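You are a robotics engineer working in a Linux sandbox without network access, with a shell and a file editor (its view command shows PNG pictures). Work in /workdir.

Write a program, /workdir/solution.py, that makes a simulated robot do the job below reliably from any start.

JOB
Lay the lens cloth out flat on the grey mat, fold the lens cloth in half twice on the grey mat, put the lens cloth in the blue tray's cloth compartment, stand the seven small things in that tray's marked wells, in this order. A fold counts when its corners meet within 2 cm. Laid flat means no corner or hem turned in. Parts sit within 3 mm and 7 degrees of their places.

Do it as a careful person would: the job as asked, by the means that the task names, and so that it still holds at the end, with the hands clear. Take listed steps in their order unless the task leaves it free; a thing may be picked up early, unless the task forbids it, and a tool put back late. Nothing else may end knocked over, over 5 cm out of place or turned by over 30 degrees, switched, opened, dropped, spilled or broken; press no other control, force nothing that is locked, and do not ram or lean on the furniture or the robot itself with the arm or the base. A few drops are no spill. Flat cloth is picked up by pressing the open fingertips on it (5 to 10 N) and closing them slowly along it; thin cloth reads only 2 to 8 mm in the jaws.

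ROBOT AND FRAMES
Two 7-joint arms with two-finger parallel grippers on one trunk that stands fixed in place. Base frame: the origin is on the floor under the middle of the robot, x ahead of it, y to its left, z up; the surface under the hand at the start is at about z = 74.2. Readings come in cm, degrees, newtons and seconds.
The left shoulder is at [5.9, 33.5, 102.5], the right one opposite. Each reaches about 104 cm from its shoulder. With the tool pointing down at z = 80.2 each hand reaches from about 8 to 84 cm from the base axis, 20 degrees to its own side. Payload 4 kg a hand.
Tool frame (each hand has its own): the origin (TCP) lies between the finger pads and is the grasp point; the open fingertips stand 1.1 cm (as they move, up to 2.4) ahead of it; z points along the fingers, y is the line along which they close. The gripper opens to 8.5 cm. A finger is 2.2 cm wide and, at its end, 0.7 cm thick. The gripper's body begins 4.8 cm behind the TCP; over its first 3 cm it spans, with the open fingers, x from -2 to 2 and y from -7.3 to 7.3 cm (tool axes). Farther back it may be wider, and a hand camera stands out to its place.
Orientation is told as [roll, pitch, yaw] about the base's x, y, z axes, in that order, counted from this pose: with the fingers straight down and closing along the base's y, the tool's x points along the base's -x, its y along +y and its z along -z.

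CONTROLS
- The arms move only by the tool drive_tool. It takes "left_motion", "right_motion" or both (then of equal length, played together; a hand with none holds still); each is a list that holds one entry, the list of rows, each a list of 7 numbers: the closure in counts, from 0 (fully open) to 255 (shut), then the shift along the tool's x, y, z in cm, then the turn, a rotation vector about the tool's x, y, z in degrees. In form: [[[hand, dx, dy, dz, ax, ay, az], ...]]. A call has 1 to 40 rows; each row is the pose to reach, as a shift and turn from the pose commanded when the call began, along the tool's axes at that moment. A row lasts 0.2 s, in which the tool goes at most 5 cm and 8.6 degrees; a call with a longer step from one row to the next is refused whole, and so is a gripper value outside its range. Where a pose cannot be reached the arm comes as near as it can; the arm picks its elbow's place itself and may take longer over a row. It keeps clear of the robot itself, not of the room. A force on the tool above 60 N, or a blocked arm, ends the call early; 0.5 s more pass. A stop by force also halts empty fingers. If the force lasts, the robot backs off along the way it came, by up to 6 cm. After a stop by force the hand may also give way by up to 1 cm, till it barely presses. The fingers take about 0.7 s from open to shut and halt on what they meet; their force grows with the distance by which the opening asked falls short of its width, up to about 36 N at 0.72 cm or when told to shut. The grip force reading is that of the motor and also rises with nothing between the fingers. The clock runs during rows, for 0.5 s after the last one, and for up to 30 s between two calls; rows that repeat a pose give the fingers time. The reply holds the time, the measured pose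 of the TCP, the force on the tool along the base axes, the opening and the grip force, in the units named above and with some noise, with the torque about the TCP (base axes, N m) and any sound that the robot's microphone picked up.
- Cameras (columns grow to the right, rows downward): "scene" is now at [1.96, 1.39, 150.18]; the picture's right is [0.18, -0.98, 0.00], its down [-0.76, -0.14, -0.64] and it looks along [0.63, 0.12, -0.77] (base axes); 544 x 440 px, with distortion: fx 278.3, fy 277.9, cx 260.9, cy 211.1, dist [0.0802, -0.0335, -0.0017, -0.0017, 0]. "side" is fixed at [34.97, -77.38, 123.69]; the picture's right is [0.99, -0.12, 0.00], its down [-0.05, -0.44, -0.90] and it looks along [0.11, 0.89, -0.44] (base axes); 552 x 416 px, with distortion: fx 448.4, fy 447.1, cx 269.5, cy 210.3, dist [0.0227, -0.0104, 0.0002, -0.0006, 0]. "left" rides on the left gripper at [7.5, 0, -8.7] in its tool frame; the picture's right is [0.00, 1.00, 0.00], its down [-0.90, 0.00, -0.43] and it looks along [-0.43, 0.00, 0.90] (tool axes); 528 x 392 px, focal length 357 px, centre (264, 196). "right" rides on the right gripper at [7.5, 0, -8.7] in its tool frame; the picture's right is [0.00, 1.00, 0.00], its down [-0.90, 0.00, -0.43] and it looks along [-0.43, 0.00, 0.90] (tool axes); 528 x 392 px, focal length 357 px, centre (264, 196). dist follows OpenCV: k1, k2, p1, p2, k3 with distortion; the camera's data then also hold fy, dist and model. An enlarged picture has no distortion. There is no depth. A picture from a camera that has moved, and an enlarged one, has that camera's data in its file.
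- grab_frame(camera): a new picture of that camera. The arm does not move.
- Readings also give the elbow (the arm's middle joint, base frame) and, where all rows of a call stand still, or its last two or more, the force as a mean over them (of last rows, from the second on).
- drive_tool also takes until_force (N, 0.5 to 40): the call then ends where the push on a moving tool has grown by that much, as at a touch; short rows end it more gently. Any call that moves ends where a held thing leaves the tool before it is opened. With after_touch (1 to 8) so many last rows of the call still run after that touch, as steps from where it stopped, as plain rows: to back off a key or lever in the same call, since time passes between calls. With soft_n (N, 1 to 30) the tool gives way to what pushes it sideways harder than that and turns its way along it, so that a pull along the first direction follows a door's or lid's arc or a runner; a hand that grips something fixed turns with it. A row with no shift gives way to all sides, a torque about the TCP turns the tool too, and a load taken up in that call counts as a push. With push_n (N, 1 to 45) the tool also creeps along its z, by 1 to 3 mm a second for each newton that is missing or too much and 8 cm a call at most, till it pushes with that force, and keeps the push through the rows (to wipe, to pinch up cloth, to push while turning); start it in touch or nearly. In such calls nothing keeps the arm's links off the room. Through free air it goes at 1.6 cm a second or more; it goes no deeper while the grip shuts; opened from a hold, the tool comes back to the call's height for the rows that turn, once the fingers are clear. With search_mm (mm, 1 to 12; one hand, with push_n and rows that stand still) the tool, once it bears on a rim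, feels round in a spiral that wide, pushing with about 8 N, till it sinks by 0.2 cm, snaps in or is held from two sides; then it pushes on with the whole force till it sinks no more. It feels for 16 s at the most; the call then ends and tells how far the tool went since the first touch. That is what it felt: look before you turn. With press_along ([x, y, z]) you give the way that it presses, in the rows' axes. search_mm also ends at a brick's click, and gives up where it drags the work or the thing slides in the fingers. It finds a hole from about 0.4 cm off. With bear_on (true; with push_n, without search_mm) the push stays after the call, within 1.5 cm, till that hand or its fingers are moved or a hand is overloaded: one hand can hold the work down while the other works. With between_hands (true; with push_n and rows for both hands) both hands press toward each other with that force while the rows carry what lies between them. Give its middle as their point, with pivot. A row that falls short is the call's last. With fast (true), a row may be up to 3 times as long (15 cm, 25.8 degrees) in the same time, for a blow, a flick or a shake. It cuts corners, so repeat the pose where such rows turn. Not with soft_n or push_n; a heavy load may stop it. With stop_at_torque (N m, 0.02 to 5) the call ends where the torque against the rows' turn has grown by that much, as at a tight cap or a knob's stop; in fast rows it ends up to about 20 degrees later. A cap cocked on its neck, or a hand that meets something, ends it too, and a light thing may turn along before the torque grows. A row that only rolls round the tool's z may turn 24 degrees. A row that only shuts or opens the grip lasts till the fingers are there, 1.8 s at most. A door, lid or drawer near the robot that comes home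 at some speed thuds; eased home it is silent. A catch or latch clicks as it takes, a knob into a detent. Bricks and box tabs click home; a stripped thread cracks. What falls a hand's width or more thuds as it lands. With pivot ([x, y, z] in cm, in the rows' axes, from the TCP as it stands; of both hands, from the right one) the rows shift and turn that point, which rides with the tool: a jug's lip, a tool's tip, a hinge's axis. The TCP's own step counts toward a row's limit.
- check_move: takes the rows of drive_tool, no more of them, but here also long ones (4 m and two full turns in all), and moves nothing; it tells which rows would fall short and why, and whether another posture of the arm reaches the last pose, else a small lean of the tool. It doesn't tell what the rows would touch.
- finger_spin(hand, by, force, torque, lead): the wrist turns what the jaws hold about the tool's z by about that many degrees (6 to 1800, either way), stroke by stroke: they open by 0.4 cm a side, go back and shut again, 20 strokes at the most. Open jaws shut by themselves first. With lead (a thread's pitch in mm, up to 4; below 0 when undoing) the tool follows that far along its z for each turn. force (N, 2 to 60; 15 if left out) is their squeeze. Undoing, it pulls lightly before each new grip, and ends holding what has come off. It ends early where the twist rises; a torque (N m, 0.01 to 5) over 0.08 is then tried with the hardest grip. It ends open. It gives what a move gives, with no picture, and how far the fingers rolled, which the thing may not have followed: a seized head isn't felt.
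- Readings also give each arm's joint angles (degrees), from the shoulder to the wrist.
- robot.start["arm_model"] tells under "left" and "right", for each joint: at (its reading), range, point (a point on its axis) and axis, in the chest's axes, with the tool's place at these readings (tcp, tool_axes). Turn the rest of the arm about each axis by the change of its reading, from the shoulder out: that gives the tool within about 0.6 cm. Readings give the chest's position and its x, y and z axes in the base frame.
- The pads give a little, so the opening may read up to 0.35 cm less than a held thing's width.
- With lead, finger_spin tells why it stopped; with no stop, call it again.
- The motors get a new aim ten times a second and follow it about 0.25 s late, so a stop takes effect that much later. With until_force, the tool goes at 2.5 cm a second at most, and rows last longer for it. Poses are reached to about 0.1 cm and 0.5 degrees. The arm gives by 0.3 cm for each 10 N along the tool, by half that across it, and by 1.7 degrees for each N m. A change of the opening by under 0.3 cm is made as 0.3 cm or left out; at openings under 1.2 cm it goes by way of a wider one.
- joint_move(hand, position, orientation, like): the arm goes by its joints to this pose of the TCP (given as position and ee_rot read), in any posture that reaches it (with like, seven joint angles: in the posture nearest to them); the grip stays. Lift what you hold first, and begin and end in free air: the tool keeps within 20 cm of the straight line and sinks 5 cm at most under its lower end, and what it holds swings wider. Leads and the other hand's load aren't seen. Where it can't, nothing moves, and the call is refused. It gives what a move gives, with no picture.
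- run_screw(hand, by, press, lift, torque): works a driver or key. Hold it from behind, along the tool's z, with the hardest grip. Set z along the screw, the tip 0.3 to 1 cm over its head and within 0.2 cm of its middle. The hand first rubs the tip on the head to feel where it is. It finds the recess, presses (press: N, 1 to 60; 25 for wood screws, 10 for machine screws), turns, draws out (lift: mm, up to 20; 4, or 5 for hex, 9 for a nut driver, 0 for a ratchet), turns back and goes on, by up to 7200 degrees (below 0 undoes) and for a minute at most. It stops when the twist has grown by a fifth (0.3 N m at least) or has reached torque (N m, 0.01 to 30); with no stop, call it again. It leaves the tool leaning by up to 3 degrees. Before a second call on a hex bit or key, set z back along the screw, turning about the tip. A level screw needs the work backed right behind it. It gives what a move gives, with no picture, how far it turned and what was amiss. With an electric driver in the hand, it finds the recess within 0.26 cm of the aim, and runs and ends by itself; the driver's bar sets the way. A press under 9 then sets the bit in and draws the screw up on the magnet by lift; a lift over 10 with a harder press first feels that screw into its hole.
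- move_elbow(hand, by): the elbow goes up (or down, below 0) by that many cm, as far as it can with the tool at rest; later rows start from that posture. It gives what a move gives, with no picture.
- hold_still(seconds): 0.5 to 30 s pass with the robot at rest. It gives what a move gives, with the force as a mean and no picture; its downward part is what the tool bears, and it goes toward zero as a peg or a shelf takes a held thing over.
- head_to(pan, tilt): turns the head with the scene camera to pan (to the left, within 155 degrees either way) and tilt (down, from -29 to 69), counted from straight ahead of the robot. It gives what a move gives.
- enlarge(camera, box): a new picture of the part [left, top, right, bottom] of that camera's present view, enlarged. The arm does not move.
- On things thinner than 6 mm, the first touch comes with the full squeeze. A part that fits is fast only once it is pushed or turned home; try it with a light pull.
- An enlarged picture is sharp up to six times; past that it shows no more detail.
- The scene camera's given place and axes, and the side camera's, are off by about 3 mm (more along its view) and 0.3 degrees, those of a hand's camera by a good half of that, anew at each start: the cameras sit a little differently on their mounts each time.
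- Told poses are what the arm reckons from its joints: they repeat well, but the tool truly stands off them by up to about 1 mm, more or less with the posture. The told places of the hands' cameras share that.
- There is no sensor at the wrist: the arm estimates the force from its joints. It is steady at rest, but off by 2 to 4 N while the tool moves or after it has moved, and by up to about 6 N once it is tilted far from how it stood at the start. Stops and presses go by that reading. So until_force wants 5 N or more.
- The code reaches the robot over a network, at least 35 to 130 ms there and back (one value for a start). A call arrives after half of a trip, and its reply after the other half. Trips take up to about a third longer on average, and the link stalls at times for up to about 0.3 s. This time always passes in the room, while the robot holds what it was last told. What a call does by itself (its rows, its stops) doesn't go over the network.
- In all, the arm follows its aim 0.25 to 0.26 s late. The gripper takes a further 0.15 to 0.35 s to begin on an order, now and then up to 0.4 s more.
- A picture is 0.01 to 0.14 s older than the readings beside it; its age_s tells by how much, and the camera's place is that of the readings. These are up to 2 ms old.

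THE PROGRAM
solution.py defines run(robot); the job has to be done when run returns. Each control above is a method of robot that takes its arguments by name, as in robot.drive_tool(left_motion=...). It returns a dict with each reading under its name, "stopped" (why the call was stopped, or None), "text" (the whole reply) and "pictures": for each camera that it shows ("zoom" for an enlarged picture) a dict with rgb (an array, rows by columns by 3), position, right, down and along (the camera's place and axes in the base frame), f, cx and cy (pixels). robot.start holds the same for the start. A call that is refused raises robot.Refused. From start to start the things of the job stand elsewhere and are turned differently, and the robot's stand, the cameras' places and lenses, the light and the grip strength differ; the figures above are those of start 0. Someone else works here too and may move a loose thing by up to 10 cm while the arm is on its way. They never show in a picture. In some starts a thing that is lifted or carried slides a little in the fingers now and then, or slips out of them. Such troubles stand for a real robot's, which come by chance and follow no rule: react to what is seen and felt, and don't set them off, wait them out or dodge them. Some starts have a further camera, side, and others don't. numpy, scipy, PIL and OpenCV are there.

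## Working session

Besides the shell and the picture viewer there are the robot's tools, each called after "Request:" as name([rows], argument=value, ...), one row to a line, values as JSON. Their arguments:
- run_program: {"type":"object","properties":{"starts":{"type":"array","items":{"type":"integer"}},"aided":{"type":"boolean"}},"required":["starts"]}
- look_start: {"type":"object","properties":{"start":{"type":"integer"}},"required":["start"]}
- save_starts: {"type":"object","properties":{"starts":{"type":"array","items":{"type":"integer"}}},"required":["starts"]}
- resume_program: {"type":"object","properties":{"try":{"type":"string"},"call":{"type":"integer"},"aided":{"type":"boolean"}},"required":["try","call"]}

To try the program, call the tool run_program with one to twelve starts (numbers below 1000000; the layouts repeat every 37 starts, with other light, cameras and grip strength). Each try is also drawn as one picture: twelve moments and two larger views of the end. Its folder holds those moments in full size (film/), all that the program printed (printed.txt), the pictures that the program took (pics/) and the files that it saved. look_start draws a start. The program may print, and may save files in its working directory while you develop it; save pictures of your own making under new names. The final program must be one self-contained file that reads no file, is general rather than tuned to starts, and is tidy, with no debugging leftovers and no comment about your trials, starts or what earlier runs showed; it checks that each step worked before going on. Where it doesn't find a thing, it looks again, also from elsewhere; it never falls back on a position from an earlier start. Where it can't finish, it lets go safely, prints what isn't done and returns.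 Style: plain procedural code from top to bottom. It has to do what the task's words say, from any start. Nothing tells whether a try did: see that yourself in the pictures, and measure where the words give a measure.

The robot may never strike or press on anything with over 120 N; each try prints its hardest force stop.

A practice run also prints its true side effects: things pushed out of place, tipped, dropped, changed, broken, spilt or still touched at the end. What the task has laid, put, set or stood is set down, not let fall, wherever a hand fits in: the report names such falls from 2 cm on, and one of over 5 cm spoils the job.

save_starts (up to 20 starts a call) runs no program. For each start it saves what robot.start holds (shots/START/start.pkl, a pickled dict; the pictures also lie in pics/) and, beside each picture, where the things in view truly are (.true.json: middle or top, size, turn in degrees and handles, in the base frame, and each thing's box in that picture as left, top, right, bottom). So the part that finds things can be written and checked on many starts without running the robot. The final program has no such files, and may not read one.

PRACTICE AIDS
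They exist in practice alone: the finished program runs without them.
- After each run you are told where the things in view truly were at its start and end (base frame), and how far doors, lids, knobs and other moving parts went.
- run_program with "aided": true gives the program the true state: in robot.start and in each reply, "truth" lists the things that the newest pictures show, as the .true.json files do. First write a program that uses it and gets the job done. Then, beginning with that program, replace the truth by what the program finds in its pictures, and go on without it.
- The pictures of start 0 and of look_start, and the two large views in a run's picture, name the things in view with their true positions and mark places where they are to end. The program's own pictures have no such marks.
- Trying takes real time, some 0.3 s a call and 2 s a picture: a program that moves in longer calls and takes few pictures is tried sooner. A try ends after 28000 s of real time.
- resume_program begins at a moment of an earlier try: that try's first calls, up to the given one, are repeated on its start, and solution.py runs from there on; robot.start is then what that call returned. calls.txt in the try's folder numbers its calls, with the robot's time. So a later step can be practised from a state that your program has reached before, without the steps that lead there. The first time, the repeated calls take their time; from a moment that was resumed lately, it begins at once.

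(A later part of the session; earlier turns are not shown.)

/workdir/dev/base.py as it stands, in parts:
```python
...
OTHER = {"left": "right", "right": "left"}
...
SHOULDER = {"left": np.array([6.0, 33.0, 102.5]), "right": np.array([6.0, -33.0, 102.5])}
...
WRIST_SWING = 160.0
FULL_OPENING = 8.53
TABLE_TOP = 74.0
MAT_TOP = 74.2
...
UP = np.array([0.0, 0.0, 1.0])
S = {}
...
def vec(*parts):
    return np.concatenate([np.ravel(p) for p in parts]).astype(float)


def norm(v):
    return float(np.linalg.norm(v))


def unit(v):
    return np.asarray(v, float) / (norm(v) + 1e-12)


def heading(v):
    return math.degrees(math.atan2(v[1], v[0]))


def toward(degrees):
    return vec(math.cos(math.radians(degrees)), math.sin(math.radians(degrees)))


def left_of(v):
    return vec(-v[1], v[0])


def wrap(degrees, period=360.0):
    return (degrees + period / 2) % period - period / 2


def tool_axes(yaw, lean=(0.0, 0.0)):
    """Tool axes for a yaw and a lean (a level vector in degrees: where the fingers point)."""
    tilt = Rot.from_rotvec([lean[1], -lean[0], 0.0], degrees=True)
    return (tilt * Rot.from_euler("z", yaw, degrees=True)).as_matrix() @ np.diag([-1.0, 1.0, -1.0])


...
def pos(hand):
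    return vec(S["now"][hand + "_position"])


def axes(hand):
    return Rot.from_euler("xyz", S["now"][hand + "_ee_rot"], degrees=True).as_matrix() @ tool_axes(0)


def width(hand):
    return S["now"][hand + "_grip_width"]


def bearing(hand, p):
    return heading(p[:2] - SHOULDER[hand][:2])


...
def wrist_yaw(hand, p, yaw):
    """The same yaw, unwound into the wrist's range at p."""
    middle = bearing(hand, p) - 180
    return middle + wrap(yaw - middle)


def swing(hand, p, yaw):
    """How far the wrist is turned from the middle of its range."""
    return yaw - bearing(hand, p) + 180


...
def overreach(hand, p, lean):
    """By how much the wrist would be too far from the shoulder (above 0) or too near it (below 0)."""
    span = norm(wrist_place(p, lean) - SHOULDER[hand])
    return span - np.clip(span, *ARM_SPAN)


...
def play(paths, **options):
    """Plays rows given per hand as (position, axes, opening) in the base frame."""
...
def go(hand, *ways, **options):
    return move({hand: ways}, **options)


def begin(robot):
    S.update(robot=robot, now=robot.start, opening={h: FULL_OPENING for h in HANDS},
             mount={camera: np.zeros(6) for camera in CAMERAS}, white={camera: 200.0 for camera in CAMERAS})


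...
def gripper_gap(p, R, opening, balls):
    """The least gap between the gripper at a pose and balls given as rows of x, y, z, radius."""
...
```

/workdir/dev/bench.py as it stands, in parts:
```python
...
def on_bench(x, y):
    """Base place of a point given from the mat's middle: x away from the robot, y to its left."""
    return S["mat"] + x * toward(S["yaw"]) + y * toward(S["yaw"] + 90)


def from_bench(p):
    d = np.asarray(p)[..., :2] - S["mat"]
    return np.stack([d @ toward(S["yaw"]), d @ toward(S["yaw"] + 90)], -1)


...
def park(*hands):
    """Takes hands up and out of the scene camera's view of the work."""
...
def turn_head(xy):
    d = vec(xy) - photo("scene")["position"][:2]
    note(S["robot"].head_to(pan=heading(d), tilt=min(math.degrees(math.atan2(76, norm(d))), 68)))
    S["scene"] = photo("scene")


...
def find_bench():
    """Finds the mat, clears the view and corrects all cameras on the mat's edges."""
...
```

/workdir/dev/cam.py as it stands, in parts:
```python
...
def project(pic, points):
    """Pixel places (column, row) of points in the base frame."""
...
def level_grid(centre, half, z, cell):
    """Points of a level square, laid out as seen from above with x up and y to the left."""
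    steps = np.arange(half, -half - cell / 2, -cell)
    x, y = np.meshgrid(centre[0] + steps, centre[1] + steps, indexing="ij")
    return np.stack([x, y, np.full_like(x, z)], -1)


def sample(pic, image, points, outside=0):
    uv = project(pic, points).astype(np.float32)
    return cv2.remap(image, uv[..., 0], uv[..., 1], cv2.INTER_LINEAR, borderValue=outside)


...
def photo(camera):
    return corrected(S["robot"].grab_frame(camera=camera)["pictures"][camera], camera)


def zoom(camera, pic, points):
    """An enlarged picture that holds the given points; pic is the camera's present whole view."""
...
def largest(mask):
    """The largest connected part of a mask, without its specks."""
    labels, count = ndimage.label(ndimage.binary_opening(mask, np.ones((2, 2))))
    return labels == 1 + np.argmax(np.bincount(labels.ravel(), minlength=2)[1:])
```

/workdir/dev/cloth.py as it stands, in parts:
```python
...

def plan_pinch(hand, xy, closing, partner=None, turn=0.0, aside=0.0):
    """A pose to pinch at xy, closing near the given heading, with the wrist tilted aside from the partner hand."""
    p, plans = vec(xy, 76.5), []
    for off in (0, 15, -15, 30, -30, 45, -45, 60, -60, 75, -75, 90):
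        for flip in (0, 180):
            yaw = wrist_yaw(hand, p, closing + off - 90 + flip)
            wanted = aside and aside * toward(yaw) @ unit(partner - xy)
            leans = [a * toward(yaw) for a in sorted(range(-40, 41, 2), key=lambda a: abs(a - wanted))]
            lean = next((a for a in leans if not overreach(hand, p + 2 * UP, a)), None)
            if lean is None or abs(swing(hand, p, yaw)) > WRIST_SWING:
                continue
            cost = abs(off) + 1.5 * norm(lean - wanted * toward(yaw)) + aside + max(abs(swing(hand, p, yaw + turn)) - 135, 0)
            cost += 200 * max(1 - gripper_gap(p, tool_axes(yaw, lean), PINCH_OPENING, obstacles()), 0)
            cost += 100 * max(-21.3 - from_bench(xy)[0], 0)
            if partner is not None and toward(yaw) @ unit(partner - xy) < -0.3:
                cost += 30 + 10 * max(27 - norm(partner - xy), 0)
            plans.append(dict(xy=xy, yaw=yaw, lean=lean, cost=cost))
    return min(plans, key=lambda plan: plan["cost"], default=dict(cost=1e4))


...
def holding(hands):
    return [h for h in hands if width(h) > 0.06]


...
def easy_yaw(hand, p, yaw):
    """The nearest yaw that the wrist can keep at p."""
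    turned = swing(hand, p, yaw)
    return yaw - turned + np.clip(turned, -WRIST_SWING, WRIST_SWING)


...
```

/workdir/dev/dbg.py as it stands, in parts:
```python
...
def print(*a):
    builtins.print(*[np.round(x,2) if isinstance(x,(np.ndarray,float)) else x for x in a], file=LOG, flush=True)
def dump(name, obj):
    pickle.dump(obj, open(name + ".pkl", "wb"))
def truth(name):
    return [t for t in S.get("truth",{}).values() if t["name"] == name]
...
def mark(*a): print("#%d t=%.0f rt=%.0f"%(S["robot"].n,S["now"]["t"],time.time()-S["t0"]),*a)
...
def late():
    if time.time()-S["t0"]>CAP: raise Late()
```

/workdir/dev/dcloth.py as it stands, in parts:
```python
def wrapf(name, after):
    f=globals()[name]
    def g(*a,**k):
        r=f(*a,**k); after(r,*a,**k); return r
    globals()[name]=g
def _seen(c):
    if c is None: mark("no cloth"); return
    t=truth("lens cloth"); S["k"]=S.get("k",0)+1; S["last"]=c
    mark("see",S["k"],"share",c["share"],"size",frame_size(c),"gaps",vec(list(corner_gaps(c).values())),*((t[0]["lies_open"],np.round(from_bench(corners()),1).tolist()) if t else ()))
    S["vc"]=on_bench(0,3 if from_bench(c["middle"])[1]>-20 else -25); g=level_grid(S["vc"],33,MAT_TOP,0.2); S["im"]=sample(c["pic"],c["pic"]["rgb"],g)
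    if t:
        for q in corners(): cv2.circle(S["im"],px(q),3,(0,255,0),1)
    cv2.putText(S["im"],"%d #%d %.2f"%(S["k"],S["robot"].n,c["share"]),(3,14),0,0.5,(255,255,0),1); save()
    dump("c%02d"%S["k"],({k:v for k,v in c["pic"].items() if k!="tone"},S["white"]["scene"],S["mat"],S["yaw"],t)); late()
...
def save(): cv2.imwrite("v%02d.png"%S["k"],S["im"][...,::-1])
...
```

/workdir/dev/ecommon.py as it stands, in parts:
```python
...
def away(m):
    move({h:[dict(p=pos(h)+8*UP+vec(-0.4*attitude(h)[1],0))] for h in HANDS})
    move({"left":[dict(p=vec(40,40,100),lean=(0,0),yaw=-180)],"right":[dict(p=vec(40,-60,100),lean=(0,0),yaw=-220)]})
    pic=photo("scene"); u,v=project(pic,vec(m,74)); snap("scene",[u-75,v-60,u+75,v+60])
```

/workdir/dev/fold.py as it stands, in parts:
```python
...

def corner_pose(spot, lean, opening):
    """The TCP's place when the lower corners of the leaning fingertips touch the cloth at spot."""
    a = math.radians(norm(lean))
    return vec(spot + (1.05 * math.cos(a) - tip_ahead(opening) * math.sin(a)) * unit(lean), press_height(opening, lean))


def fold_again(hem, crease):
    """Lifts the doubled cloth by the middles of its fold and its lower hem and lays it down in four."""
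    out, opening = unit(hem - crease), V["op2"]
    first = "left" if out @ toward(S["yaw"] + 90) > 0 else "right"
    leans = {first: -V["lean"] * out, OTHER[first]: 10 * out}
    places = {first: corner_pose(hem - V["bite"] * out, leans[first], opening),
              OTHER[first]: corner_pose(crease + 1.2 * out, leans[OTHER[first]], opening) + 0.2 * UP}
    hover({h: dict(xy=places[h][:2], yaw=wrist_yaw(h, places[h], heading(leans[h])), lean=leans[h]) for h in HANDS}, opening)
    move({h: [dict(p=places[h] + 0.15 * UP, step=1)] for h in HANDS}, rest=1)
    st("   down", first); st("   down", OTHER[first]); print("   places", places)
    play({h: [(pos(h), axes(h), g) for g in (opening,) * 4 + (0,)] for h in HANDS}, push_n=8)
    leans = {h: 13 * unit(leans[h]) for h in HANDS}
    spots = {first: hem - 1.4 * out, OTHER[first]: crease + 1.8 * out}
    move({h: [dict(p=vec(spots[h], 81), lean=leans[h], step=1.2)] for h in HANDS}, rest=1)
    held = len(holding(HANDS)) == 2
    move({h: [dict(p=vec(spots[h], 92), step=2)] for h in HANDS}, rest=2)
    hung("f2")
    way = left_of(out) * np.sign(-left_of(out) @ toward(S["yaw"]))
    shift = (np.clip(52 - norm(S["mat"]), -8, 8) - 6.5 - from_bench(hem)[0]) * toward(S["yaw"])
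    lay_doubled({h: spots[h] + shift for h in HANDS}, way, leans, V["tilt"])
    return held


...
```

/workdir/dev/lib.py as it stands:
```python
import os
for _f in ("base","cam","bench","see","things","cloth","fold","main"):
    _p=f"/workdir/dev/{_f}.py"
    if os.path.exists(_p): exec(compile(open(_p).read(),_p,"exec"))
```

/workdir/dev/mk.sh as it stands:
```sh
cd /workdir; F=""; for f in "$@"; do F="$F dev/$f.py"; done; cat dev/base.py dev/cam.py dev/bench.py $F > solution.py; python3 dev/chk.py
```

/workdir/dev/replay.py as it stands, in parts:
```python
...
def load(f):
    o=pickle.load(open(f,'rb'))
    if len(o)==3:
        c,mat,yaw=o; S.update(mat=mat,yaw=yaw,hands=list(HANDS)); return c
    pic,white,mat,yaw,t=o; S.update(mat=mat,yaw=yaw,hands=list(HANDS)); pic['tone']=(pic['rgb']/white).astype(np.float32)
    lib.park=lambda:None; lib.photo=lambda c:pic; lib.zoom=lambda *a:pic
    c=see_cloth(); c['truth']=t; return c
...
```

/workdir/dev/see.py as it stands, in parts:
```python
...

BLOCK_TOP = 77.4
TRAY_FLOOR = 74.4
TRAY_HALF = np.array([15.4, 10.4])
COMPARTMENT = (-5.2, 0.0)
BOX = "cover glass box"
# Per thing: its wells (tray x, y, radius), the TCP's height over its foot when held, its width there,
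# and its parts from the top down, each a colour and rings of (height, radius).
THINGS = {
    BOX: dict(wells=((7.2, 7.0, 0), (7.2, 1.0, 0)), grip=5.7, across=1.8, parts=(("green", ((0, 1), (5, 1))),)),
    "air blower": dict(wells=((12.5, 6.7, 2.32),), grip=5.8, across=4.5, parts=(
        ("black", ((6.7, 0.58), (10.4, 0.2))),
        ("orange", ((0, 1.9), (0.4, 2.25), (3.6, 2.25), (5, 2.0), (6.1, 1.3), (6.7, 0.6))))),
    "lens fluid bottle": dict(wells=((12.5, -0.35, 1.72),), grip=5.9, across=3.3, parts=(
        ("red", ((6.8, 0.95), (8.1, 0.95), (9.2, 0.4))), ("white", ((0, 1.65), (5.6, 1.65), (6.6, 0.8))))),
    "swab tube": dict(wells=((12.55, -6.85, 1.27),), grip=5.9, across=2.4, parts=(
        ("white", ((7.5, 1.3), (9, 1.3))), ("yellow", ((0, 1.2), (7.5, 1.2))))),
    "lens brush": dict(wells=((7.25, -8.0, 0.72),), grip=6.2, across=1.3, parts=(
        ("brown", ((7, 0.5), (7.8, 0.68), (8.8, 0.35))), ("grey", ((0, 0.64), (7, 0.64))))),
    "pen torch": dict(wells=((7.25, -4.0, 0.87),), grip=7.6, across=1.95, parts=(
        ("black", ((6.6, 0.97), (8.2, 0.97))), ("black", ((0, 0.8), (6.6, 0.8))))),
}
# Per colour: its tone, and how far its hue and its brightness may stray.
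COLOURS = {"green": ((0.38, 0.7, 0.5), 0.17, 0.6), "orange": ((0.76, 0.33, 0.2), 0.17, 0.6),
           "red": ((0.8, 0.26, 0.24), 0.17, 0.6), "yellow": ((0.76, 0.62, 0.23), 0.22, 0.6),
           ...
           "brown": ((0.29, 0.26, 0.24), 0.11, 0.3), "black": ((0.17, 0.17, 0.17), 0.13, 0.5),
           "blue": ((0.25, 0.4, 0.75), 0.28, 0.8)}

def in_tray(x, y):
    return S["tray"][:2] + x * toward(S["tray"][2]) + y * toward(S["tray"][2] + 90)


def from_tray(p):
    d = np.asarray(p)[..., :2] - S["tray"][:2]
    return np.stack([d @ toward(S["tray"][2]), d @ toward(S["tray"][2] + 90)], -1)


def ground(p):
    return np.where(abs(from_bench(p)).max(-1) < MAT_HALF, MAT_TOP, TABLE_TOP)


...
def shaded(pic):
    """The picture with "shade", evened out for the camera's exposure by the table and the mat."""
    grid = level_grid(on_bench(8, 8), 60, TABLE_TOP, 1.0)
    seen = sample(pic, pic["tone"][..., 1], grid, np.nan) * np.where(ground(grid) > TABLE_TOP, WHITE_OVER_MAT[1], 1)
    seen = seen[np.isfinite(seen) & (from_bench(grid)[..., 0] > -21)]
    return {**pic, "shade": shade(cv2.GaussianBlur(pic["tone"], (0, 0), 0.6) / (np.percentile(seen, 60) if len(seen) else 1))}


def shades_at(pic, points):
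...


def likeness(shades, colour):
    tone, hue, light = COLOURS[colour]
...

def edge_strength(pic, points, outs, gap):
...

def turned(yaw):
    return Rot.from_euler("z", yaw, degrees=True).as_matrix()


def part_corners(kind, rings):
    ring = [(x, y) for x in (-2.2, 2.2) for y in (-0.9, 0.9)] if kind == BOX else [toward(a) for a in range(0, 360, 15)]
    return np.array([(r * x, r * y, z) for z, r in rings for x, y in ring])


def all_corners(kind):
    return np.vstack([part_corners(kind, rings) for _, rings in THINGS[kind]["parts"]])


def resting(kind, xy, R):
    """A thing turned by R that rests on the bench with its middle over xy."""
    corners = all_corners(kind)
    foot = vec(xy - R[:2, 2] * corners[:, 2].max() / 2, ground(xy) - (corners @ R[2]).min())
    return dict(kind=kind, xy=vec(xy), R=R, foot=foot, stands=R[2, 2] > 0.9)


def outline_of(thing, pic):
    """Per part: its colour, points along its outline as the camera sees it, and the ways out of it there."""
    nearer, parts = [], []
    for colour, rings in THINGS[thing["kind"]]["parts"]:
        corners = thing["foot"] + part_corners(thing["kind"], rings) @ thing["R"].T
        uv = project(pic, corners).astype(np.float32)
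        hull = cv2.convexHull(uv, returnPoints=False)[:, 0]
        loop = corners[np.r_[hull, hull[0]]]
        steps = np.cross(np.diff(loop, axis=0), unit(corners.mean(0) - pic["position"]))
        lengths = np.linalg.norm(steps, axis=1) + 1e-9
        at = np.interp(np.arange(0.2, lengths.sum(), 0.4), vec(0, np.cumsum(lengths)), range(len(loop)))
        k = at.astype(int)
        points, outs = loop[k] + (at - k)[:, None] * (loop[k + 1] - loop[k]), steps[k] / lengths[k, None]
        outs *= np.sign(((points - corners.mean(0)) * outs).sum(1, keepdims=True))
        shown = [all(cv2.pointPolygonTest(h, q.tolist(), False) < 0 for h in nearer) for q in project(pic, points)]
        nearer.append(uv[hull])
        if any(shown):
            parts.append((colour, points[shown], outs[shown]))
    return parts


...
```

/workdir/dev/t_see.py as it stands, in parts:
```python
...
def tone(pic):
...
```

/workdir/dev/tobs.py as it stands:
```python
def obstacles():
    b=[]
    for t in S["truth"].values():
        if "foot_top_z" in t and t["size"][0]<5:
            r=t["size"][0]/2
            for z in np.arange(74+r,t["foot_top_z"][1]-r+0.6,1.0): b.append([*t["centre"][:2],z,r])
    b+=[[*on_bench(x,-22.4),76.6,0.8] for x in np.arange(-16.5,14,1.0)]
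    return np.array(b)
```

```bash
cd /workdir; python3 - <<'E'
s=open('dev/see.py').read()
a=s.index("BLOCK_TOP"); b=s.index("# Per colour")
s=s[:a]+'''BLOCK_TOP = 77.4
TRAY_FLOOR = 74.4
COMPARTMENT = (-5.2, 0.0)
BLOCK_MIDDLE = (9.78, 0.0)
BLOCK_HALF = (5.15, 9.87)
BOX, BLOCK = "cover glass box", "block of wells"
# Per thing: its wells (x, y in the tray), the TCP's height over its foot when held, its width there,
# and its parts from the top down, each a colour and rings of (height, radius).
THINGS = {
    BOX: dict(wells=((7.03, 6.78), (7.03, 0.95)), grip=5.7, across=1.8, parts=(("green", ((0, 1), (5, 1))),)),
    "air blower": dict(wells=((12.2, 6.5),), grip=5.8, across=4.5, parts=(
        ("black", ((6.7, 0.58), (10.4, 0.2))),
        ("orange", ((0, 1.9), (0.4, 2.25), (3.6, 2.25), (5, 2.0), (6.1, 1.3), (6.7, 0.6))))),
    "lens fluid bottle": dict(wells=((12.2, -0.41),), grip=5.9, across=3.3, parts=(
        ("red", ((6.8, 0.9), (8.1, 0.9), (9.2, 0.4))), ("white", ((0, 1.65), (5.6, 1.65), (6.6, 0.8))))),
    "swab tube": dict(wells=((12.2, -6.81),), grip=5.9, across=2.4, parts=(
        ("white", ((7.5, 1.28), (9, 1.28))), ("yellow", ((0, 1.2), (7.5, 1.2))))),
    "lens brush": dict(wells=((7.02, -7.9),), grip=6.2, across=1.3, parts=(
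        ("brown", ((7, 0.5), (7.8, 0.68), (8.8, 0.35))), ("grey", ((0, 0.64), (7, 0.64))))),
    "pen torch": dict(wells=((7.02, -3.99),), grip=7.6, across=1.95, parts=(
        ("black", ((6.6, 0.97), (8.2, 0.97))), ("black", ((0, 0.8), (6.6, 0.8))))),
}
'''+s[b:]
s=s.replace('''           "blue": ((0.25, 0.4, 0.75), 0.28, 0.8)}''','''           "blue": ((0.25, 0.4, 0.75), 0.28, 0.8), "dark": ((0.33, 0.33, 0.33), 0.13, 0.5)}''')
a=s.index("def turned(yaw)")
s=s[:a]+'''def turned(yaw):
    return Rot.from_euler("z", yaw, degrees=True).as_matrix()


def footprint(kind):
    if kind == BOX:
        return np.array([(2.2, 0.9), (-2.2, 0.9), (-2.2, -0.9), (2.2, -0.9)])
    return np.array([toward(a) for a in range(0, 360, 15)])


def part_corners(kind, rings):
    return np.array([(r * x, r * y, z) for z, r in rings for x, y in footprint(kind)])


def all_corners(kind):
    return np.vstack([part_corners(kind, rings) for _, rings in THINGS[kind]["parts"]])


def resting(kind, xy, R):
    """A thing turned by R that rests on the bench with its middle over xy."""
    if kind == BLOCK:
        return dict(kind=kind, xy=vec(xy), R=R, foot=vec(xy, BLOCK_TOP), stands=True)
    corners = all_corners(kind)
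    foot = vec(xy - R[:2, 2] * corners[:, 2].max() / 2, ground(xy) - (corners @ R[2]).min())
    return dict(kind=kind, xy=vec(xy), R=R, foot=foot, stands=R[2, 2] > 0.9)


def along_loop(corners, view):
    """Evenly spaced points round a convex loop, and the ways out of it there as seen along view."""
    loop = np.r_[corners, corners[:1]]
    steps = np.cross(np.diff(loop, axis=0), unit(view))
    lengths = np.linalg.norm(steps, axis=1) + 1e-9
    at = np.interp(np.arange(0.2, lengths.sum(), 0.4), vec(0, np.cumsum(lengths)), range(len(loop)))
    k = at.astype(int)
    points, outs = loop[k] + (at - k)[:, None] * (loop[k + 1] - loop[k]), steps[k] / lengths[k, None]
    return points, outs * np.sign(((points - corners.mean(0)) * outs).sum(1, keepdims=True))


def block_outline(block):
    """The edges of the block's top: its border and the rims of its wells."""
    def loop(corners):
        return along_loop(block["foot"] + np.c_[corners, np.zeros(len(corners))] @ block["R"].T, UP)

    rims = []
    for kind, thing in THINGS.items():
        shape = np.sign(footprint(BOX)) * (0.95, 2.25) if kind == BOX else footprint(kind) * (thing["parts"][-1][1][1][1] + 0.07)
        rims += [loop(shape + well - BLOCK_MIDDLE) for well in thing["wells"]]
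    points, outs = np.concatenate(rims, axis=1)
    return [("dark", *loop(np.sign(footprint(BOX)) * BLOCK_HALF)), ("dark", points, -outs)]


def outline_of(thing, pic):
    """Per part: its colour, points along its outline as the camera sees it, and the ways out of it there."""
    if thing["kind"] == BLOCK:
        return block_outline(thing)
    nearer, parts = [], []
    for colour, rings in THINGS[thing["kind"]]["parts"]:
        corners = thing["foot"] + part_corners(thing["kind"], rings) @ thing["R"].T
        uv = project(pic, corners).astype(np.float32)
        hull = cv2.convexHull(uv, returnPoints=False)[:, 0]
        points, outs = along_loop(corners[hull], corners.mean(0) - pic["position"])
        shown = [all(cv2.pointPolygonTest(h, q.tolist(), False) < 0 for h in nearer) for q in project(pic, points)]
        nearer.append(uv[hull])
        if any(shown):
            parts.append((colour, points[shown], outs[shown]))
    return parts


def match(thing, pic, shifts, gap):
    """How well the picture shows the thing when moved by each shift: from 0 to 1."""
    scores = []
    for colour, points, outs in outline_of(thing, pic):
        points = points + shifts[:, None]
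        like = likeness(shades_at(pic, points - max(gap, 0.25) * outs), colour)
        scores.append(((like + like.mean(1, keepdims=True)) / 2 * edge_strength(pic, points, outs, gap)).mean(1))
    return np.prod(np.array(scores) + 0.02, axis=0) ** (1 / len(scores))


def best_place(kind, views, xy, turns, half, cell):
    """The resting place near xy, with one of the turns, that fits the views best."""
    shifts, found = level_grid((0, 0), half, 0, cell).reshape(-1, 3), []
    for R in turns:
        scores = np.mean([match(resting(kind, xy, R), pic, shifts, max(0.8 * cell, 0.1)) for pic in views], axis=0)
        near = np.linalg.norm(shifts - shifts[scores.argmax()], axis=1) < 3 * cell
        weights = np.maximum(scores - 0.95 * scores.max(), 0) * near
        found.append((scores.max(), xy + weights @ shifts[:, :2] / weights.sum(), R))
    score, xy, R = max(found, key=lambda f: f[0])
    return dict(resting(kind, xy, R), score=score)


def refined(thing, views):
    """The thing with its place and turn fitted closely."""
    kind, fitted = thing["kind"], thing
    for half, cell, spin in ((0.6, 0.15, 2.0), (0.25, 0.05, 0.5)):
        spins = [0] if thing["stands"] and kind not in (BOX, BLOCK) else spin * np.arange(-4, 5) / (1 + 3 * (kind == BLOCK))
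        fitted = best_place(kind, views, fitted["xy"], [turned(a) @ fitted["R"] for a in spins], half, cell)
    return dict(fitted, score=thing["score"])


def stances(kind, standing):
    """The turns in which a thing may stand, or lie."""
    tips = ["z"] * standing or ["x", "y"][:1 + (kind == BOX)]
    yaws = range(0, 180, 12) if kind == BOX else [0] if standing else range(0, 360, 10)
    return [turned(yaw) @ Rot.from_euler(tip, 90, degrees=True).as_matrix() for tip in tips for yaw in yaws]


def likely_spots(kind, pic, middle, half):
    """Places on the bench over which the picture shows the thing's main colour against the bench's own."""
    colour = next(c for c, _ in THINGS[kind]["parts"][::-1] if c != "white")
    grid = level_grid(middle, half, 0, 0.4)
    grid[..., 2] = ground(grid) + 1.5
    shades = shades_at(pic, grid)
    light = np.nan_to_num(shades[..., 2])
    odd = abs(light - ndimage.median_filter(light, 11)) / 0.25 + np.nan_to_num(np.ptp(shades[..., :2], axis=-1))
    free = (from_bench(grid)[..., 0] > -22) & (abs(from_tray(grid)) > (15.4, 10.4)).any(-1)
    weight = cv2.GaussianBlur(likeness(shades, colour) * np.minimum(odd, 1) * free, (0, 0), 1.5)
    spots = []
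    while len(spots) < 8 and weight.max() > 0.1:
        spots.append(grid[np.unravel_index(weight.argmax(), weight.shape)][:2])
        weight[np.linalg.norm(grid[..., :2] - spots[-1], axis=-1) < 3.5] = 0
    return spots


def scene_view(xy, half):
    turn_head(xy)
    return shaded(zoom("scene", S["scene"], [level_grid(xy, half, z, 2 * half) for z in (TABLE_TOP, 80)]))


def sightings(kind, pic, middle, half):
    """Poses in which the scene camera's picture may show the thing."""
    found, eye = [], pic["position"]
    for spot in likely_spots(kind, pic, middle, half):
        rise = 6.0 if kind == "lens fluid bottle" else 1.5
        under = spot + (eye[:2] - spot) * rise / (eye[2] - TABLE_TOP)
        found.append(best_place(kind, [pic], under, stances(kind, True), 3.6, 0.3))
    if sum(t["score"] > 0.3 for t in distinct(found)) < len(THINGS[kind]["wells"]):
        for spot in likely_spots(kind, pic, middle, half):
            found.append(best_place(kind, [pic], spot, stances(kind, False), 4.4, 0.4))
    return found


def distinct(things):
    """The sightings from the best down, without those that lie on a better one."""
    kept = []
    for thing in sorted(things, key=lambda t: -t["score"]):
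        if all(norm(thing["xy"] - other["xy"]) > 2.5 for other in kept):
            kept.append(thing)
    return kept


def survey(kinds, thorough=False):
    """Looks over the bench from the head for these loose things and notes the best sighting of each."""
    park()
    seen = []
    for k, area in enumerate(((-3, 38), (0, 0), (28, 38), (28, 0), (28, -38), (0, -45))):
        pic = scene_view(on_bench(*area), 23)
        seen += [t for kind in set(kinds) for t in sightings(kind, pic, on_bench(*area), 23) if t["score"] > 0.16]
        S["loose"] = [t for kind in set(kinds) for t in distinct(t for t in seen if t["kind"] == kind)[:kinds.count(kind)]]
        if not thorough and sum(t["score"] > 0.27 for t in S["loose"]) == len(kinds):
            break
    return distinct(t for t in seen if t["kind"] == kinds[0])


def fit_tray(views, half):
    """Fits the tray's pose, from near the one that is noted, to the edges of its block; tells whether it fits."""
    turns = [turned(S["tray"][2] + a) for a in np.arange(-3 * half, 3.1 * half, 1.0)]
    block = refined(best_place(BLOCK, views, in_tray(*BLOCK_MIDDLE), turns, half, 0.25), views)
    if block["score"] > 0.2:
        S["tray"] = vec(block["xy"] - BLOCK_MIDDLE[0] * block["R"][:2, 0], heading(block["R"][:, 0]))
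    return block["score"] > 0.2


def find_tray():
    """Finds the blue tray from the head; its block of wells is at the end that shows least blue."""
    park()
    for area in ((-1, -32), (15, -32), (-1, -45), (0, 0)):
        pic, grid = scene_view(on_bench(*area), 26), level_grid(on_bench(*area), 30, BLOCK_TOP - 1, 0.25)
        blue = (likeness(shades_at(pic, grid), "blue") > 0.3) & (abs(from_bench(grid)[..., 0] - 3) < 25.5)
        points = grid[largest(ndimage.binary_dilation(blue, iterations=2)) & blue][:, :2]
        if len(points) > 500:
            middle, size, turn = cv2.minAreaRect(points.astype(np.float32))
            way = toward(turn + 90 * (size[1] > size[0]))
            S["tray"] = vec(middle, heading(way * np.sign((middle - points.mean(0)) @ way)))
            if fit_tray([pic], 2.0):
                return True
    return False


def balls_of(thing):
    """Balls (x, y, z, radius) that fill a thing."""
    rings = np.array(sorted(ring for _, rings in THINGS[thing["kind"]]["parts"] for ring in rings))
    heights = np.linspace(0.8, rings[-1, 0] - 0.4, 10)
    local = np.array([(x, 0, z) for x in ((-1.3, 0, 1.3) if thing["kind"] == BOX else (0,)) for z in heights])
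    return np.c_[thing["foot"] + local @ thing["R"].T, np.interp(local[:, 2], *rings.T)]


def obstacles(save=None):
    """Balls for the table's front rail and for all small things, save one that is about to be taken."""
    things = [t for t in S["loose"] + S["stowed"] if save is None or norm(t["xy"] - save["xy"]) > 2]
    wall = [vec(in_tray(x, 10.2), 76.6, 0.8) for x in np.arange(-15, 15.1)]
    return np.vstack([wall] + [balls_of(t) for t in things])
'''
s=s.replace("Balls for the table's front rail and","Balls for the tray's near wall and")
open('dev/see.py','w').write(s)
E
cat > dev/things.py <<'E'


# ---------------------------------------------------------------- the small things: handling them

CLEAR_HEIGHT = 85.5


def plan_grip(hand, p, yaws, pitches, opening, thing):
    """The yaw and the pitch (a lean along the pads) for the TCP at p that are in reach and keep clearest."""
    balls, plans = obstacles(thing), []
    for yaw, pitch in itertools.product((wrist_yaw(hand, p, y) for y in yaws), pitches):
        lean, turn = pitch * toward(yaw), abs(swing(hand, p, yaw))
        cost = abs(pitch) + 30 * abs(overreach(hand, p, lean)) + max(turn - 60, 0) / 10 + 5 * max(turn - WRIST_SWING, 0)
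        cost += 60 * max(1.2 - gripper_gap(p, tool_axes(yaw, lean), opening, balls), 0)
        plans.append(dict(p=p, yaw=yaw, pitch=pitch, lean=lean, opening=opening, cost=cost))
    return min(plans, key=lambda plan: plan["cost"])


def span_of(thing, way):
    """The thing's width along a level way."""
    if thing["kind"] != BOX and thing["stands"]:
        return THINGS[thing["kind"]]["across"]
    return np.ptp(all_corners(thing["kind"]) @ (thing["R"].T @ vec(way, 0)))


def plan_take(hand, thing):
    """How to take a thing from above; the hand at the tray takes a box by its faces."""
    R, pitches = thing["R"], (0, 5, -5, 10, -10, 16, -16)
    if not thing["stands"]:
        p = vec(thing["xy"] - R[:2, 2], ground(thing["xy"]) + 2.75)
        turns = [heading(R[:, 2])]
    else:
        p = thing["foot"] + THINGS[thing["kind"]]["grip"] * UP
        turns = heading(R[:, 0]) + vec((0, 90)[:1 + (hand == "left")] if thing["kind"] == BOX else range(0, 180, 15))
    plans = [plan_grip(hand, p, (yaw, yaw + 180), pitches, span_of(thing, toward(yaw + 90)) + 1.6, thing) for yaw in turns]
    return min(plans, key=lambda plan: plan["cost"] + plan["opening"])


def rise(hand, z):
    go(hand, dict(p=vec(pos(hand)[:2], max(pos(hand)[2], z)), step=2.5))


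def look_closely(hand, rough):
    """Looks at a thing from three sides with the hand's camera; gives its exact pose, or None if it is not there."""
    kind, views, middle = rough["kind"], [], plan_take(hand, rough)["yaw"]
    rise(hand, 89)
    for turn in (90, -90, 0):
        yaw = easy_yaw(hand, rough["xy"], middle + turn)
        p = vec(rough["xy"] - (4.3 if rough["stands"] else 0) * toward(yaw), 89)
        go(hand, dict(p=p, yaw=easy_yaw(hand, p, yaw), lean=(0, 0), opening=FULL_OPENING), rest=2)
        views.append(shaded(photo(hand)))
    thing = best_place(kind, views, rough["xy"], stances(kind, True), 2.4, 0.3)
    if thing["score"] < 0.3:
        thing = max(thing, best_place(kind, views, rough["xy"], stances(kind, False), 4.4, 0.4), key=lambda t: t["score"])
    still_there = match(thing, views[-1], np.zeros((1, 3)), 0.25)[0] > 0.4 * thing["score"]
    return refined(thing, views) if thing["score"] > 0.17 and still_there else None


def take(hand, thing, plan):
    """Lowers the open fingers round a thing and shuts them; tells whether they hold it."""
    go(hand, dict(p=vec(plan["p"][:2], pos(hand)[2]), yaw=plan["yaw"], lean=plan["lean"], opening=plan["opening"]), rest=1)
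    blocked = go(hand, dict(p=plan["p"], lean=plan["lean"], step=0.5), until_force=8)
    if not blocked or pos(hand)[2] < plan["p"][2] + 0.5:
        go(hand, dict(opening=0), rest=3)
        if abs(width(hand) - span_of(thing, toward(plan["yaw"] + 90)) + 0.15) < 0.5:
            S["loose"] = [t for t in S["loose"] if norm(t["xy"] - thing["xy"]) > 2]
            return True
    release(hand)
    return False


def release(hand):
    """Opens the fingers a little and draws them up and away."""
    go(hand, dict(opening=max(width(hand) + 1.0, S["opening"][hand])), rest=3)
    go(hand, dict(p=pos(hand) + 4 * UP, step=1), dict(p=vec(pos(hand)[:2], max(pos(hand)[2] + 4, 89))))


def carry(hand, p, yaw, lean, height):
    """Takes what the hand holds at that height over the other things to above p; tells whether it is still held."""
    rise(hand, CLEAR_HEIGHT + height)
    go(hand, dict(p=vec(p[:2], CLEAR_HEIGHT + height), yaw=yaw, lean=lean), step=3.5, rest=1)
    return bool(holding([hand]))


def lower(hand, p, lean, free):
    """Goes down to p, feeling for a touch from free cm above it on."""
    go(hand, dict(p=p + free * UP, lean=lean, step=2), rest=1)
    go(hand, dict(p=p - 0.3 * UP, lean=lean, step=0.3), until_force=6)


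def free_spot():
    """A clear place on the mat that both hands reach with ease."""
    def cost(xy):
        crowd = max(14 - np.linalg.norm(obstacles()[:, :2] - xy, axis=1).min(), 0)
        return sum(abs(norm(xy - SHOULDER[h][:2]) - 50) for h in S["hands"]) + 10 * crowd

    return min((on_bench(x, y) for x in range(-9, 13, 3) for y in range(-9, 13, 3)), key=cost)


def set_down(hand, thing, plan, yaws):
    """Sets the held thing down on the mat as it was taken, at one of the yaws; gives its new pose, or None."""
    spot, height = free_spot(), plan["p"][2] - ground(thing["xy"])
    goal = plan_grip(hand, vec(spot, MAT_TOP + height), yaws, [plan["pitch"]], plan["opening"], None)
    if not carry(hand, goal["p"], goal["yaw"], goal["lean"], height):
        return None
    lower(hand, goal["p"], goal["lean"], 1.5)
    held = holding([hand])
    release(hand)
    spin = turned(goal["yaw"] - plan["yaw"])
    moved = dict(resting(thing["kind"], spot + spin[:2, :2] @ (thing["xy"] - plan["p"][:2]), spin @ thing["R"]), score=1)
    S["loose"].append(moved)
    return moved if held else None


def is_seated(hand, height):
    return bool(holding([hand])) and pos(hand)[2] - height < TRAY_FLOOR + 1.2


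def put_in_well(hand, thing, plan, well):
    """Carries the held thing to the tray, looks at the wells and lowers it into its own; tells whether it is in."""
    kind, height = thing["kind"], THINGS[thing["kind"]]["grip"]
    for look in range(2):
        p = vec(in_tray(6.3, 0), CLEAR_HEIGHT + height)
        if not carry(hand, p, wrist_yaw(hand, p, S["tray"][2] + 180), (0, 0), height):
            return False
        if fit_tray([shaded(photo(hand))], 1.0):
            break
        if look or not find_tray():
            return False
    yaws = S["tray"][2] + vec((90, -90) if kind == BOX else range(0, 360, 15))
    goal = plan_grip(hand, vec(in_tray(*well), TRAY_FLOOR + height), yaws, [plan["pitch"]], width(hand) + 1.0, None)
    if not carry(hand, goal["p"], goal["yaw"], goal["lean"], height):
        return False
    lower(hand, goal["p"], goal["lean"], BLOCK_TOP - TRAY_FLOOR + 1.5)
    if holding([hand]) and not is_seated(hand, height):
        play({hand: [(pos(hand), axes(hand), 0)] * 10}, push_n=8, search_mm=4)
        go(hand, dict(p=vec(pos(hand)[:2], goal["p"][2] - 0.3), step=0.3), until_force=6)
    if not is_seated(hand, height):
        return False
    release(hand)
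    S["stowed"].append(dict(kind=kind, xy=goal["p"][:2], foot=goal["p"] - height * UP, R=turned(S["tray"][2] + 90)))
    return True


def hand_for(thing):
    """The hand at the tray if it reaches the thing well, else the other one."""
    near = norm(thing["xy"] - SHOULDER["right"][:2]) < 66
    return "right" if near or "left" not in S["hands"] else "left"


def stow(kinds, well):
    """Stands a loose thing of the first kind in the well; kinds are all that are still loose."""
    thing, misses = None, 0
    for _ in range(9):
        if thing is None:
            seen = survey(kinds, misses > 1)
            if not seen:
                continue
            thing = seen[misses // 2 % len(seen)]
        hand = hand_for(thing)
        if OTHER[hand] in S["hands"]:
            park(OTHER[hand])
        thing = look_closely(hand, thing)
        plan = thing and plan_take(hand, thing)
        if not thing or not take(hand, thing, plan):
            thing, misses = None, misses + 1
        elif not thing["stands"]:
            thing = stand_up(hand, thing, plan)
        elif hand == "right" and put_in_well(hand, thing, plan, well):
            return True
        else:
            thing = set_down(hand, thing, plan, range(0, 360, 30)) if holding([hand]) else None
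    return False


def stow_things():
    """Stands all the small things in their wells; gives the names of those that are not in."""
    jobs = [(kind, well) for kind, thing in THINGS.items() for well in thing["wells"]]
    missing = []
    for k, (kind, well) in enumerate(jobs):
        if not stow([kind for kind, _ in jobs[k:]] + missing, well):
            missing.append(kind)
    return missing


def stand_up(hand, thing, plan):
    """Lays a held, lying thing across the mat, takes it again with a leaning hand and swings it upright."""
    thing = set_down(hand, thing, plan, [bearing(hand, free_spot()) + quarter for quarter in (90, -90)])
    if thing is None:
        return None
    way, height = thing["R"][:2, 2], THINGS[thing["kind"]]["grip"] - 2.2
    p = corner_pose(thing["foot"][:2] + (height - 0.5) * way, -45 * way, 0) + 0.1 * UP
    opening = span_of(thing, left_of(way)) + 1.6
    if not take(hand, thing, plan_grip(hand, p, [heading(way)], [-45], opening, thing)):
        return None
    ahead, over = (p - thing["foot"])[:2] @ way, p[2] - thing["foot"][2]
    go(hand, dict(p=p + 8 * UP, step=2))
    p = vec(thing["xy"] - over * way, MAT_TOP + ahead)
    go(hand, dict(p=p + 3 * UP, lean=45 * way), turn=5)
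    lower(hand, p, 45 * way, 1.5)
    go(hand, dict(opening=opening + 0.5), rest=3)
    go(hand, dict(p=pos(hand) - 6 * axes(hand)[:, 2], step=1), dict(p=pos(hand) - 6 * axes(hand)[:, 2] + 8 * UP))
    tip = Rot.from_rotvec(-90 * vec(left_of(way), 0), degrees=True).as_matrix()
    return dict(resting(thing["kind"], thing["xy"], tip @ thing["R"]), score=1)
E
sed -i 's/white={camera: 200.0 for camera in CAMERAS})/white={camera: 200.0 for camera in CAMERAS},\n             loose=[], stowed=[])/' dev/base.py
cat > dev/t_see3.py <<'E'
exec(open('/workdir/dev/t_see.py').read().split("for s in")[0])
import lib
for s in (0,5,6,13,16,20,22,28):
    D=pickle.load(open(f'/workdir/runs/025_start{s}/D.pkl','rb')); S.update(mat=D['mat'],yaw=D['yaw'],loose=[],stowed=[])
    T=list(D['truth'].values()) if isinstance(D['truth'],dict) else D['truth']
    pic=tone(D['zthings']); white=D['zthings']['rgb'][100,100]/pic['tone'][100,100]
    zt=shaded({**D['ztray'],'tone':(D['ztray']['rgb']/white).astype(np.float32)})
    lib.park=lambda:None; lib.scene_view=lambda *a:zt; t0=time.time()
    _bp=lib.best_place
    ok=find_tray(); t=[t for t in T if t['name']=='lens care tray'][0]; tr=vec(t['centre'][:2],t['yaw']+90)
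    print("start",s,ok,S['tray']-tr,round(time.time()-t0,1),best_place(BLOCK,[zt],in_tray(*BLOCK_MIDDLE),[turned(S['tray'][2])],0.5,0.25)['score'].round(2),end=" ")
    hw=D['air blower']['rgb'].reshape(-1,3).astype(float); hw=np.median(hw[hw.min(1)>np.percentile(hw.min(1),50)],0)
    for w in D['wells']:
        w=shaded({**w,'tone':(w['rgb']/np.median(sample(w,w['rgb'].astype(np.float32),level_grid(in_tray(10,-3),0.3,77.4,0.1)).reshape(-1,3),0)/3).astype(np.float32)})
        S['tray']=tr+[0.4,-0.3,1]; fit_tray([w],1.0); print(S['tray']-tr,best_place(BLOCK,[w],in_tray(*BLOCK_MIDDLE),[turned(S['tray'][2])],0.5,0.25)['score'].round(2),end=" ")
    print(); t0=time.time(); out=[]
    for kind in THINGS:
        f=distinct(sightings(kind,pic,on_bench(-3,38),23)); tt=[t for t in T if t['name']==kind]
        out.append(kind[:8]+" "+" ".join("%.2f/%.1f%s"%(g['score'],min(norm(g['xy']-t['centre'][:2]) for t in tt),"" if g['stands'] else "L") for g in f[:len(tt)+1]))
    print("   "," | ".join(out),round(time.time()-t0,1))
E
python3 dev/t_see3.py
```

```text
start 0 True [ 0.07  0.07 -0.  ] 0.7 0.63 [0.04 0.   0.12] 0.56 [ 0.04 -0.03  0.  ] 0.43 [ 0.04 -0.01 -0.12] 0.53 
    cover gl 0.47/0.3 0.41/0.3 | air blow 0.55/0.5 | lens flu 0.35/0.3 | swab tub 0.36/0.4 | lens bru 0.59/0.2 0.23/12.4 | pen torc 0.56/0.4 0.11/18.7 1.6
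start 5 False [ 4.23  4.49 -0.67] 2.5 0.19 [-0.09 -0.04  0.25] 0.56 [-0.1  -0.06  0.12] 0.57 [-0.14 -0.13  0.25] 0.59 
    cover gl 0.45/0.2 0.40/0.4 | air blow 0.60/0.3 | lens flu 0.47/0.3 | swab tub 0.51/0.3 | lens bru 0.53/0.1 0.12/4.3 | pen torc 0.45/0.2 0.10/30.2 1.6
start 6 True [0.26 0.25 0.25] 0.7 0.6 [ 0.09 -0.29  0.  ] 0.42 [0.1  0.11 0.  ] 0.42 [0.06 0.11 0.  ] 0.45 
    cover gl 0.39/0.3 0.31/0.3 | air blow 0.64/0.4 | lens flu 0.34/0.2 | swab tub 0.40/0.4 | lens bru 0.55/0.3 0.19/13.5 | pen torc 0.42/0.4 0.12/14.6 1.0
start 13 True [-0.06  0.17  0.  ] 0.6 0.63 [ 0.03  0.02 -0.12] 0.55 [ 0.01 -0.02  0.  ] 0.6 [ 0.04 -0.01  0.  ] 0.53 
    cover gl 0.36/0.2 0.30/0.2 | air blow 0.56/0.2 | lens flu 0.40/0.1 | swab tub 0.33/0.4 | lens bru 0.56/0.0 0.25/10.4 | pen torc 0.42/0.3 0.18/3.5 0.9
start 16 True [ 0.18 -0.05  0.5 ] 0.9 0.64 [-0.02 -0.    0.38] 0.55 [-0.01  0.06  0.38] 0.52 [-0.04 -0.03  0.25] 0.53 
    cover gl 0.32/0.4 0.26/0.5 | air blow 0.67/0.3 | lens flu 0.42/0.5 | swab tub 0.32/0.2 | lens bru 0.52/0.3 0.24/10.4 | pen torc 0.54/0.1 0.12/30.0 2.2
start 20 True [0.12 0.16 0.12] 0.6 0.64 [ 0.11 -0.11  0.  ] 0.5 [ 0.04 -0.09  0.  ] 0.27 [ 0.04 -0.06 -0.12] 0.51 
    cover gl 0.38/0.3L 0.34/0.0L | air blow 0.65/0.4 | lens flu 0.36/0.1 | swab tub 0.42/0.2 | lens bru 0.59/0.0 0.16/11.0 | pen torc 0.45/0.4 0.17/3.2 1.8
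start 22 True [-0.01  0.01  0.12] 0.6 0.64 [-0.06 -0.01  0.  ] 0.54 [-0.07  0.03 -0.12] 0.48 [-0.09 -0.07  0.  ] 0.51 
    cover gl 0.41/0.1 0.29/0.0 | air blow 0.61/0.2 | lens flu 0.41/0.1 | swab tub 0.28/0.2 | lens bru 0.59/0.1 0.09/9.7 | pen torc 0.49/0.3 0.18/11.7 2.4
start 28 True [-0.12 -0.03 -0.12] 1.4 0.64 [-0.11  0.02  0.  ] 0.52 [-0.12  0.08 -0.25] 0.38 [-0.1  -0.06 -0.12] 0.5 
    cover gl 0.38/0.1 0.37/0.1 | air blow 0.59/0.1 | lens flu 0.41/0.2 | swab tub 0.49/0.2 | lens bru 0.61/0.2 0.15/12.8 | pen torc 0.45/0.2 0.12/19.0 1.0
```

```bash
cd /workdir; python3 - <<'E'
s=open('dev/see.py').read()
s=s.replace('''    points, outs = np.concatenate(rims, axis=1)
    return [("dark", *loop(np.sign(footprint(BOX)) * BLOCK_HALF)), ("dark", points, -outs)]''','''    points, outs = np.concatenate(rims, axis=1)
    border, beyond = loop(np.sign(footprint(BOX)) * BLOCK_HALF)
    return [("dark", points, -outs), ("dark", border, beyond), ("blue", border, -beyond)]''')
s=s.replace('''    return dict(fitted, score=thing["score"])''','''    return dict(fitted, score=thing["score"], fit=fitted["score"])''')
s=s.replace('t["score"] > 0.27 for','t["score"] > 0.255 for').replace('t["score"] > 0.3 for t in distinct','t["score"] > 0.28 for t in distinct')
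open('dev/see.py','w').write(s)
s=open('dev/things.py').read()
a=s.index("    thing = best_place(kind, views, rough"); b=s.index("def take(")
s=s[:a]+'''    standing, lying = (refined(best_place(kind, views, rough["xy"], stances(kind, up), 4.2, 0.35), views) for up in (True, False))
    thing = lying if lying["fit"] > 1.1 * standing["fit"] else standing
    still_there = match(thing, views[-1], np.zeros((1, 3)), 0.25)[0] > 0.4 * thing["score"]
    return thing if thing["score"] > 0.17 and still_there else None


'''+s[b:]
open('dev/things.py','w').write(s)
E
python3 dev/t_see3.py | grep start
cat > dev/dthings.py <<'E'
def tof(kind,xy):
    ts=truth(kind)
    return min(ts,key=lambda t:norm(vec(t["centre"][:2])-xy)) if ts else None
def tell(th):
    if th is None: return "None"
    t=tof(th["kind"],th["xy"]); s="%s %s %s sc %.2f fit %.2f"%(th["kind"][:9],"up" if th["stands"] else "LYING",from_bench(th["xy"]).round(1),th["score"],th.get("fit",0))
    if t: s+=" err %s tilt %s"%((th["xy"]-t["centre"][:2]).round(2),t["tilt"])+(" dyaw %.1f"%wrap(heading(th["R"][:,0])-t["yaw"],180) if th["kind"]==BOX else "")
    return s
_shaded=shaded
def shaded(pic):
    p=_shaded(pic); S["views"]=S.get("views",[])[-3:]+[p]; return p
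def keep(tag,n,extra=None):
    S["nk"]=S.get("nk",0)+1; vs=S["views"][-n:]
    dump("%s%02d"%(tag,S["nk"]),([{k:v for k,v in p.items() if k not in("tone","shade")} for p in vs],[np.median((p["rgb"]/np.maximum(p["tone"],1e-6))[::9,::9].reshape(-1,3),0) for p in vs],S["mat"],S["yaw"],S.get("tray"),list(S["truth"].values()) if "truth" in S else [],extra))
    return "%s%02d"%(tag,S["nk"])
_lc=look_closely
def look_closely(hand,rough):
    r=_lc(hand,rough); mark("look",hand,tell(r),keep("K",3,(rough,r))); late(); return r
wrapf("survey",lambda r,k,*a:mark("survey",len(S["loose"]),"of",len(k),[tell(t) for t in r[:2]],keep("V",2,k)))
wrapf("take",lambda r,h,t,p:print("   take",r,"w",width(h),"swing",round(swing(h,p["p"],p["yaw"])),"pitch",p["pitch"],"cost",round(p["cost"])))
def _ft(r,views,half):
    t=truth("lens care tray"); print("   tray",r,(S["tray"]-vec(t[0]["centre"][:2],t[0]["yaw"]+90)) if t else S["tray"],best_place(BLOCK,views,in_tray(*BLOCK_MIDDLE),[turned(S["tray"][2])],0.25,0.25)["score"].round(2),keep("T",1))
    if half<1.5 and t:
        h="right"; c=[u for u in S["truth"].values() if "foot_top_z" in u and u["centre"][2]>84]
        for u in c: print("   inhand",u["name"][:9],((vec(u["centre"])-pos(h))@axes(h)).round(2),"tilt",u["tilt"],"w",width(h))
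wrapf("fit_tray",_ft)
wrapf("lower",lambda r,h,p,l,f:print("   lower dz",pos(h)[2]-p[2],"F",S["now"][h+"_ft_force"],"w",width(h)))
wrapf("put_in_well",lambda r,h,t,*a:mark("PUT",t["kind"],r))
wrapf("set_down",lambda r,h,*a:mark("set",h,r is not None))
wrapf("stand_up",lambda r,h,*a:mark("stand_up",h,r is not None))
E
cat > dev/s6.py <<'E'
CAP=1300
def run(robot):
    begin(robot); find_bench(); mark("bench",S["mat"],S["yaw"],S["hands"])
    try:
        find_tray()
        mark("missing",stow_things())
    except Late: mark("late")
    park()
E
sed -i 's/^def obstacles/def obstacles_t/' dev/tobs.py; sh dev/mk.sh see things cloth fold dbg dthings s6; cat dev/log.sh
```

```text
start 0 True [ 0.05  0.05 -0.  ] 1.0 0.48 [ 0.04 -0.    0.12] 0.45 [ 0.05 -0.03  0.12] 0.43 [ 0.03 -0.   -0.12] 0.4 
start 5 False [ 4.23  4.49 -0.67] 3.5 0.14 [-0.08 -0.03  0.25] 0.46 [-0.12 -0.07  0.12] 0.54 [-0.13 -0.12  0.12] 0.46 
start 6 True [0.25 0.22 0.25] 0.5 0.46 [-0.11 -0.39  0.25] 0.27 [0.06 0.07 0.25] 0.36 [ 0.1   0.28 -0.12] 0.3 
start 13 True [-0.07  0.17 -0.12] 0.6 0.46 [-0.01  0.04 -0.25] 0.42 [-0.01 -0.04  0.12] 0.5 [-0.01  0.03 -0.12] 0.41 
start 16 True [ 0.18 -0.08  0.5 ] 0.8 0.5 [-0.02  0.01  0.38] 0.44 [-0.02  0.04  0.38] 0.48 [-0.04 -0.06  0.25] 0.4 
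start 20 True [0.11 0.14 0.12] 0.8 0.49 [ 0.07 -0.19  0.25] 0.38 [ 0.04 -0.16  0.12] 0.3 [ 0.01 -0.02  0.  ] 0.36 
start 22 True [-0.01 -0.01 -0.  ] 0.9 0.51 [-0.05  0.    0.  ] 0.43 [-0.08  0.02 -0.12] 0.47 [-0.1  -0.06 -0.12] 0.4 
start 28 True [-0.13 -0.05 -0.12] 0.6 0.49 [-0.11  0.04  0.  ] 0.42 [-0.13  0.05 -0.25] 0.38 [-0.1  -0.09 -0.12] 0.38 
UNDEFINED wrapf in top
UNDEFINED V in fold_once
UNDEFINED hung in fold_once
UNDEFINED V in fold_again
UNDEFINED hung in fold_again
UNDEFINED hung in carry_to_tray
lines 1498
cut -c1-${1:-170} $(ls -d /workdir/runs/* | tail -1)/log.txt | sed 's/ rt .*//' | grep -v "^hang\|^touch"
```

```bash
cd /workdir; python3 - <<'E'
s=open('dev/dcloth.py').read(); i=s.index("def _seen")
open('dev/dbg.py','a').write(s[:i]); open('dev/dcloth.py','w').write(s[i:])
s=open('dev/fold.py').read(); a=s.index("def corner_pose"); b=s.index("def fold_again")
c=open('dev/cloth.py').read(); i=c.index("def plan_pinch")
open('dev/cloth.py','w').write(c[:i]+s[a:b]+c[i:]); open('dev/fold.py','w').write(s[:a]+s[b:])
E
sh dev/mk.sh see things cloth dbg dthings s6
```

```text
lines 1381
```

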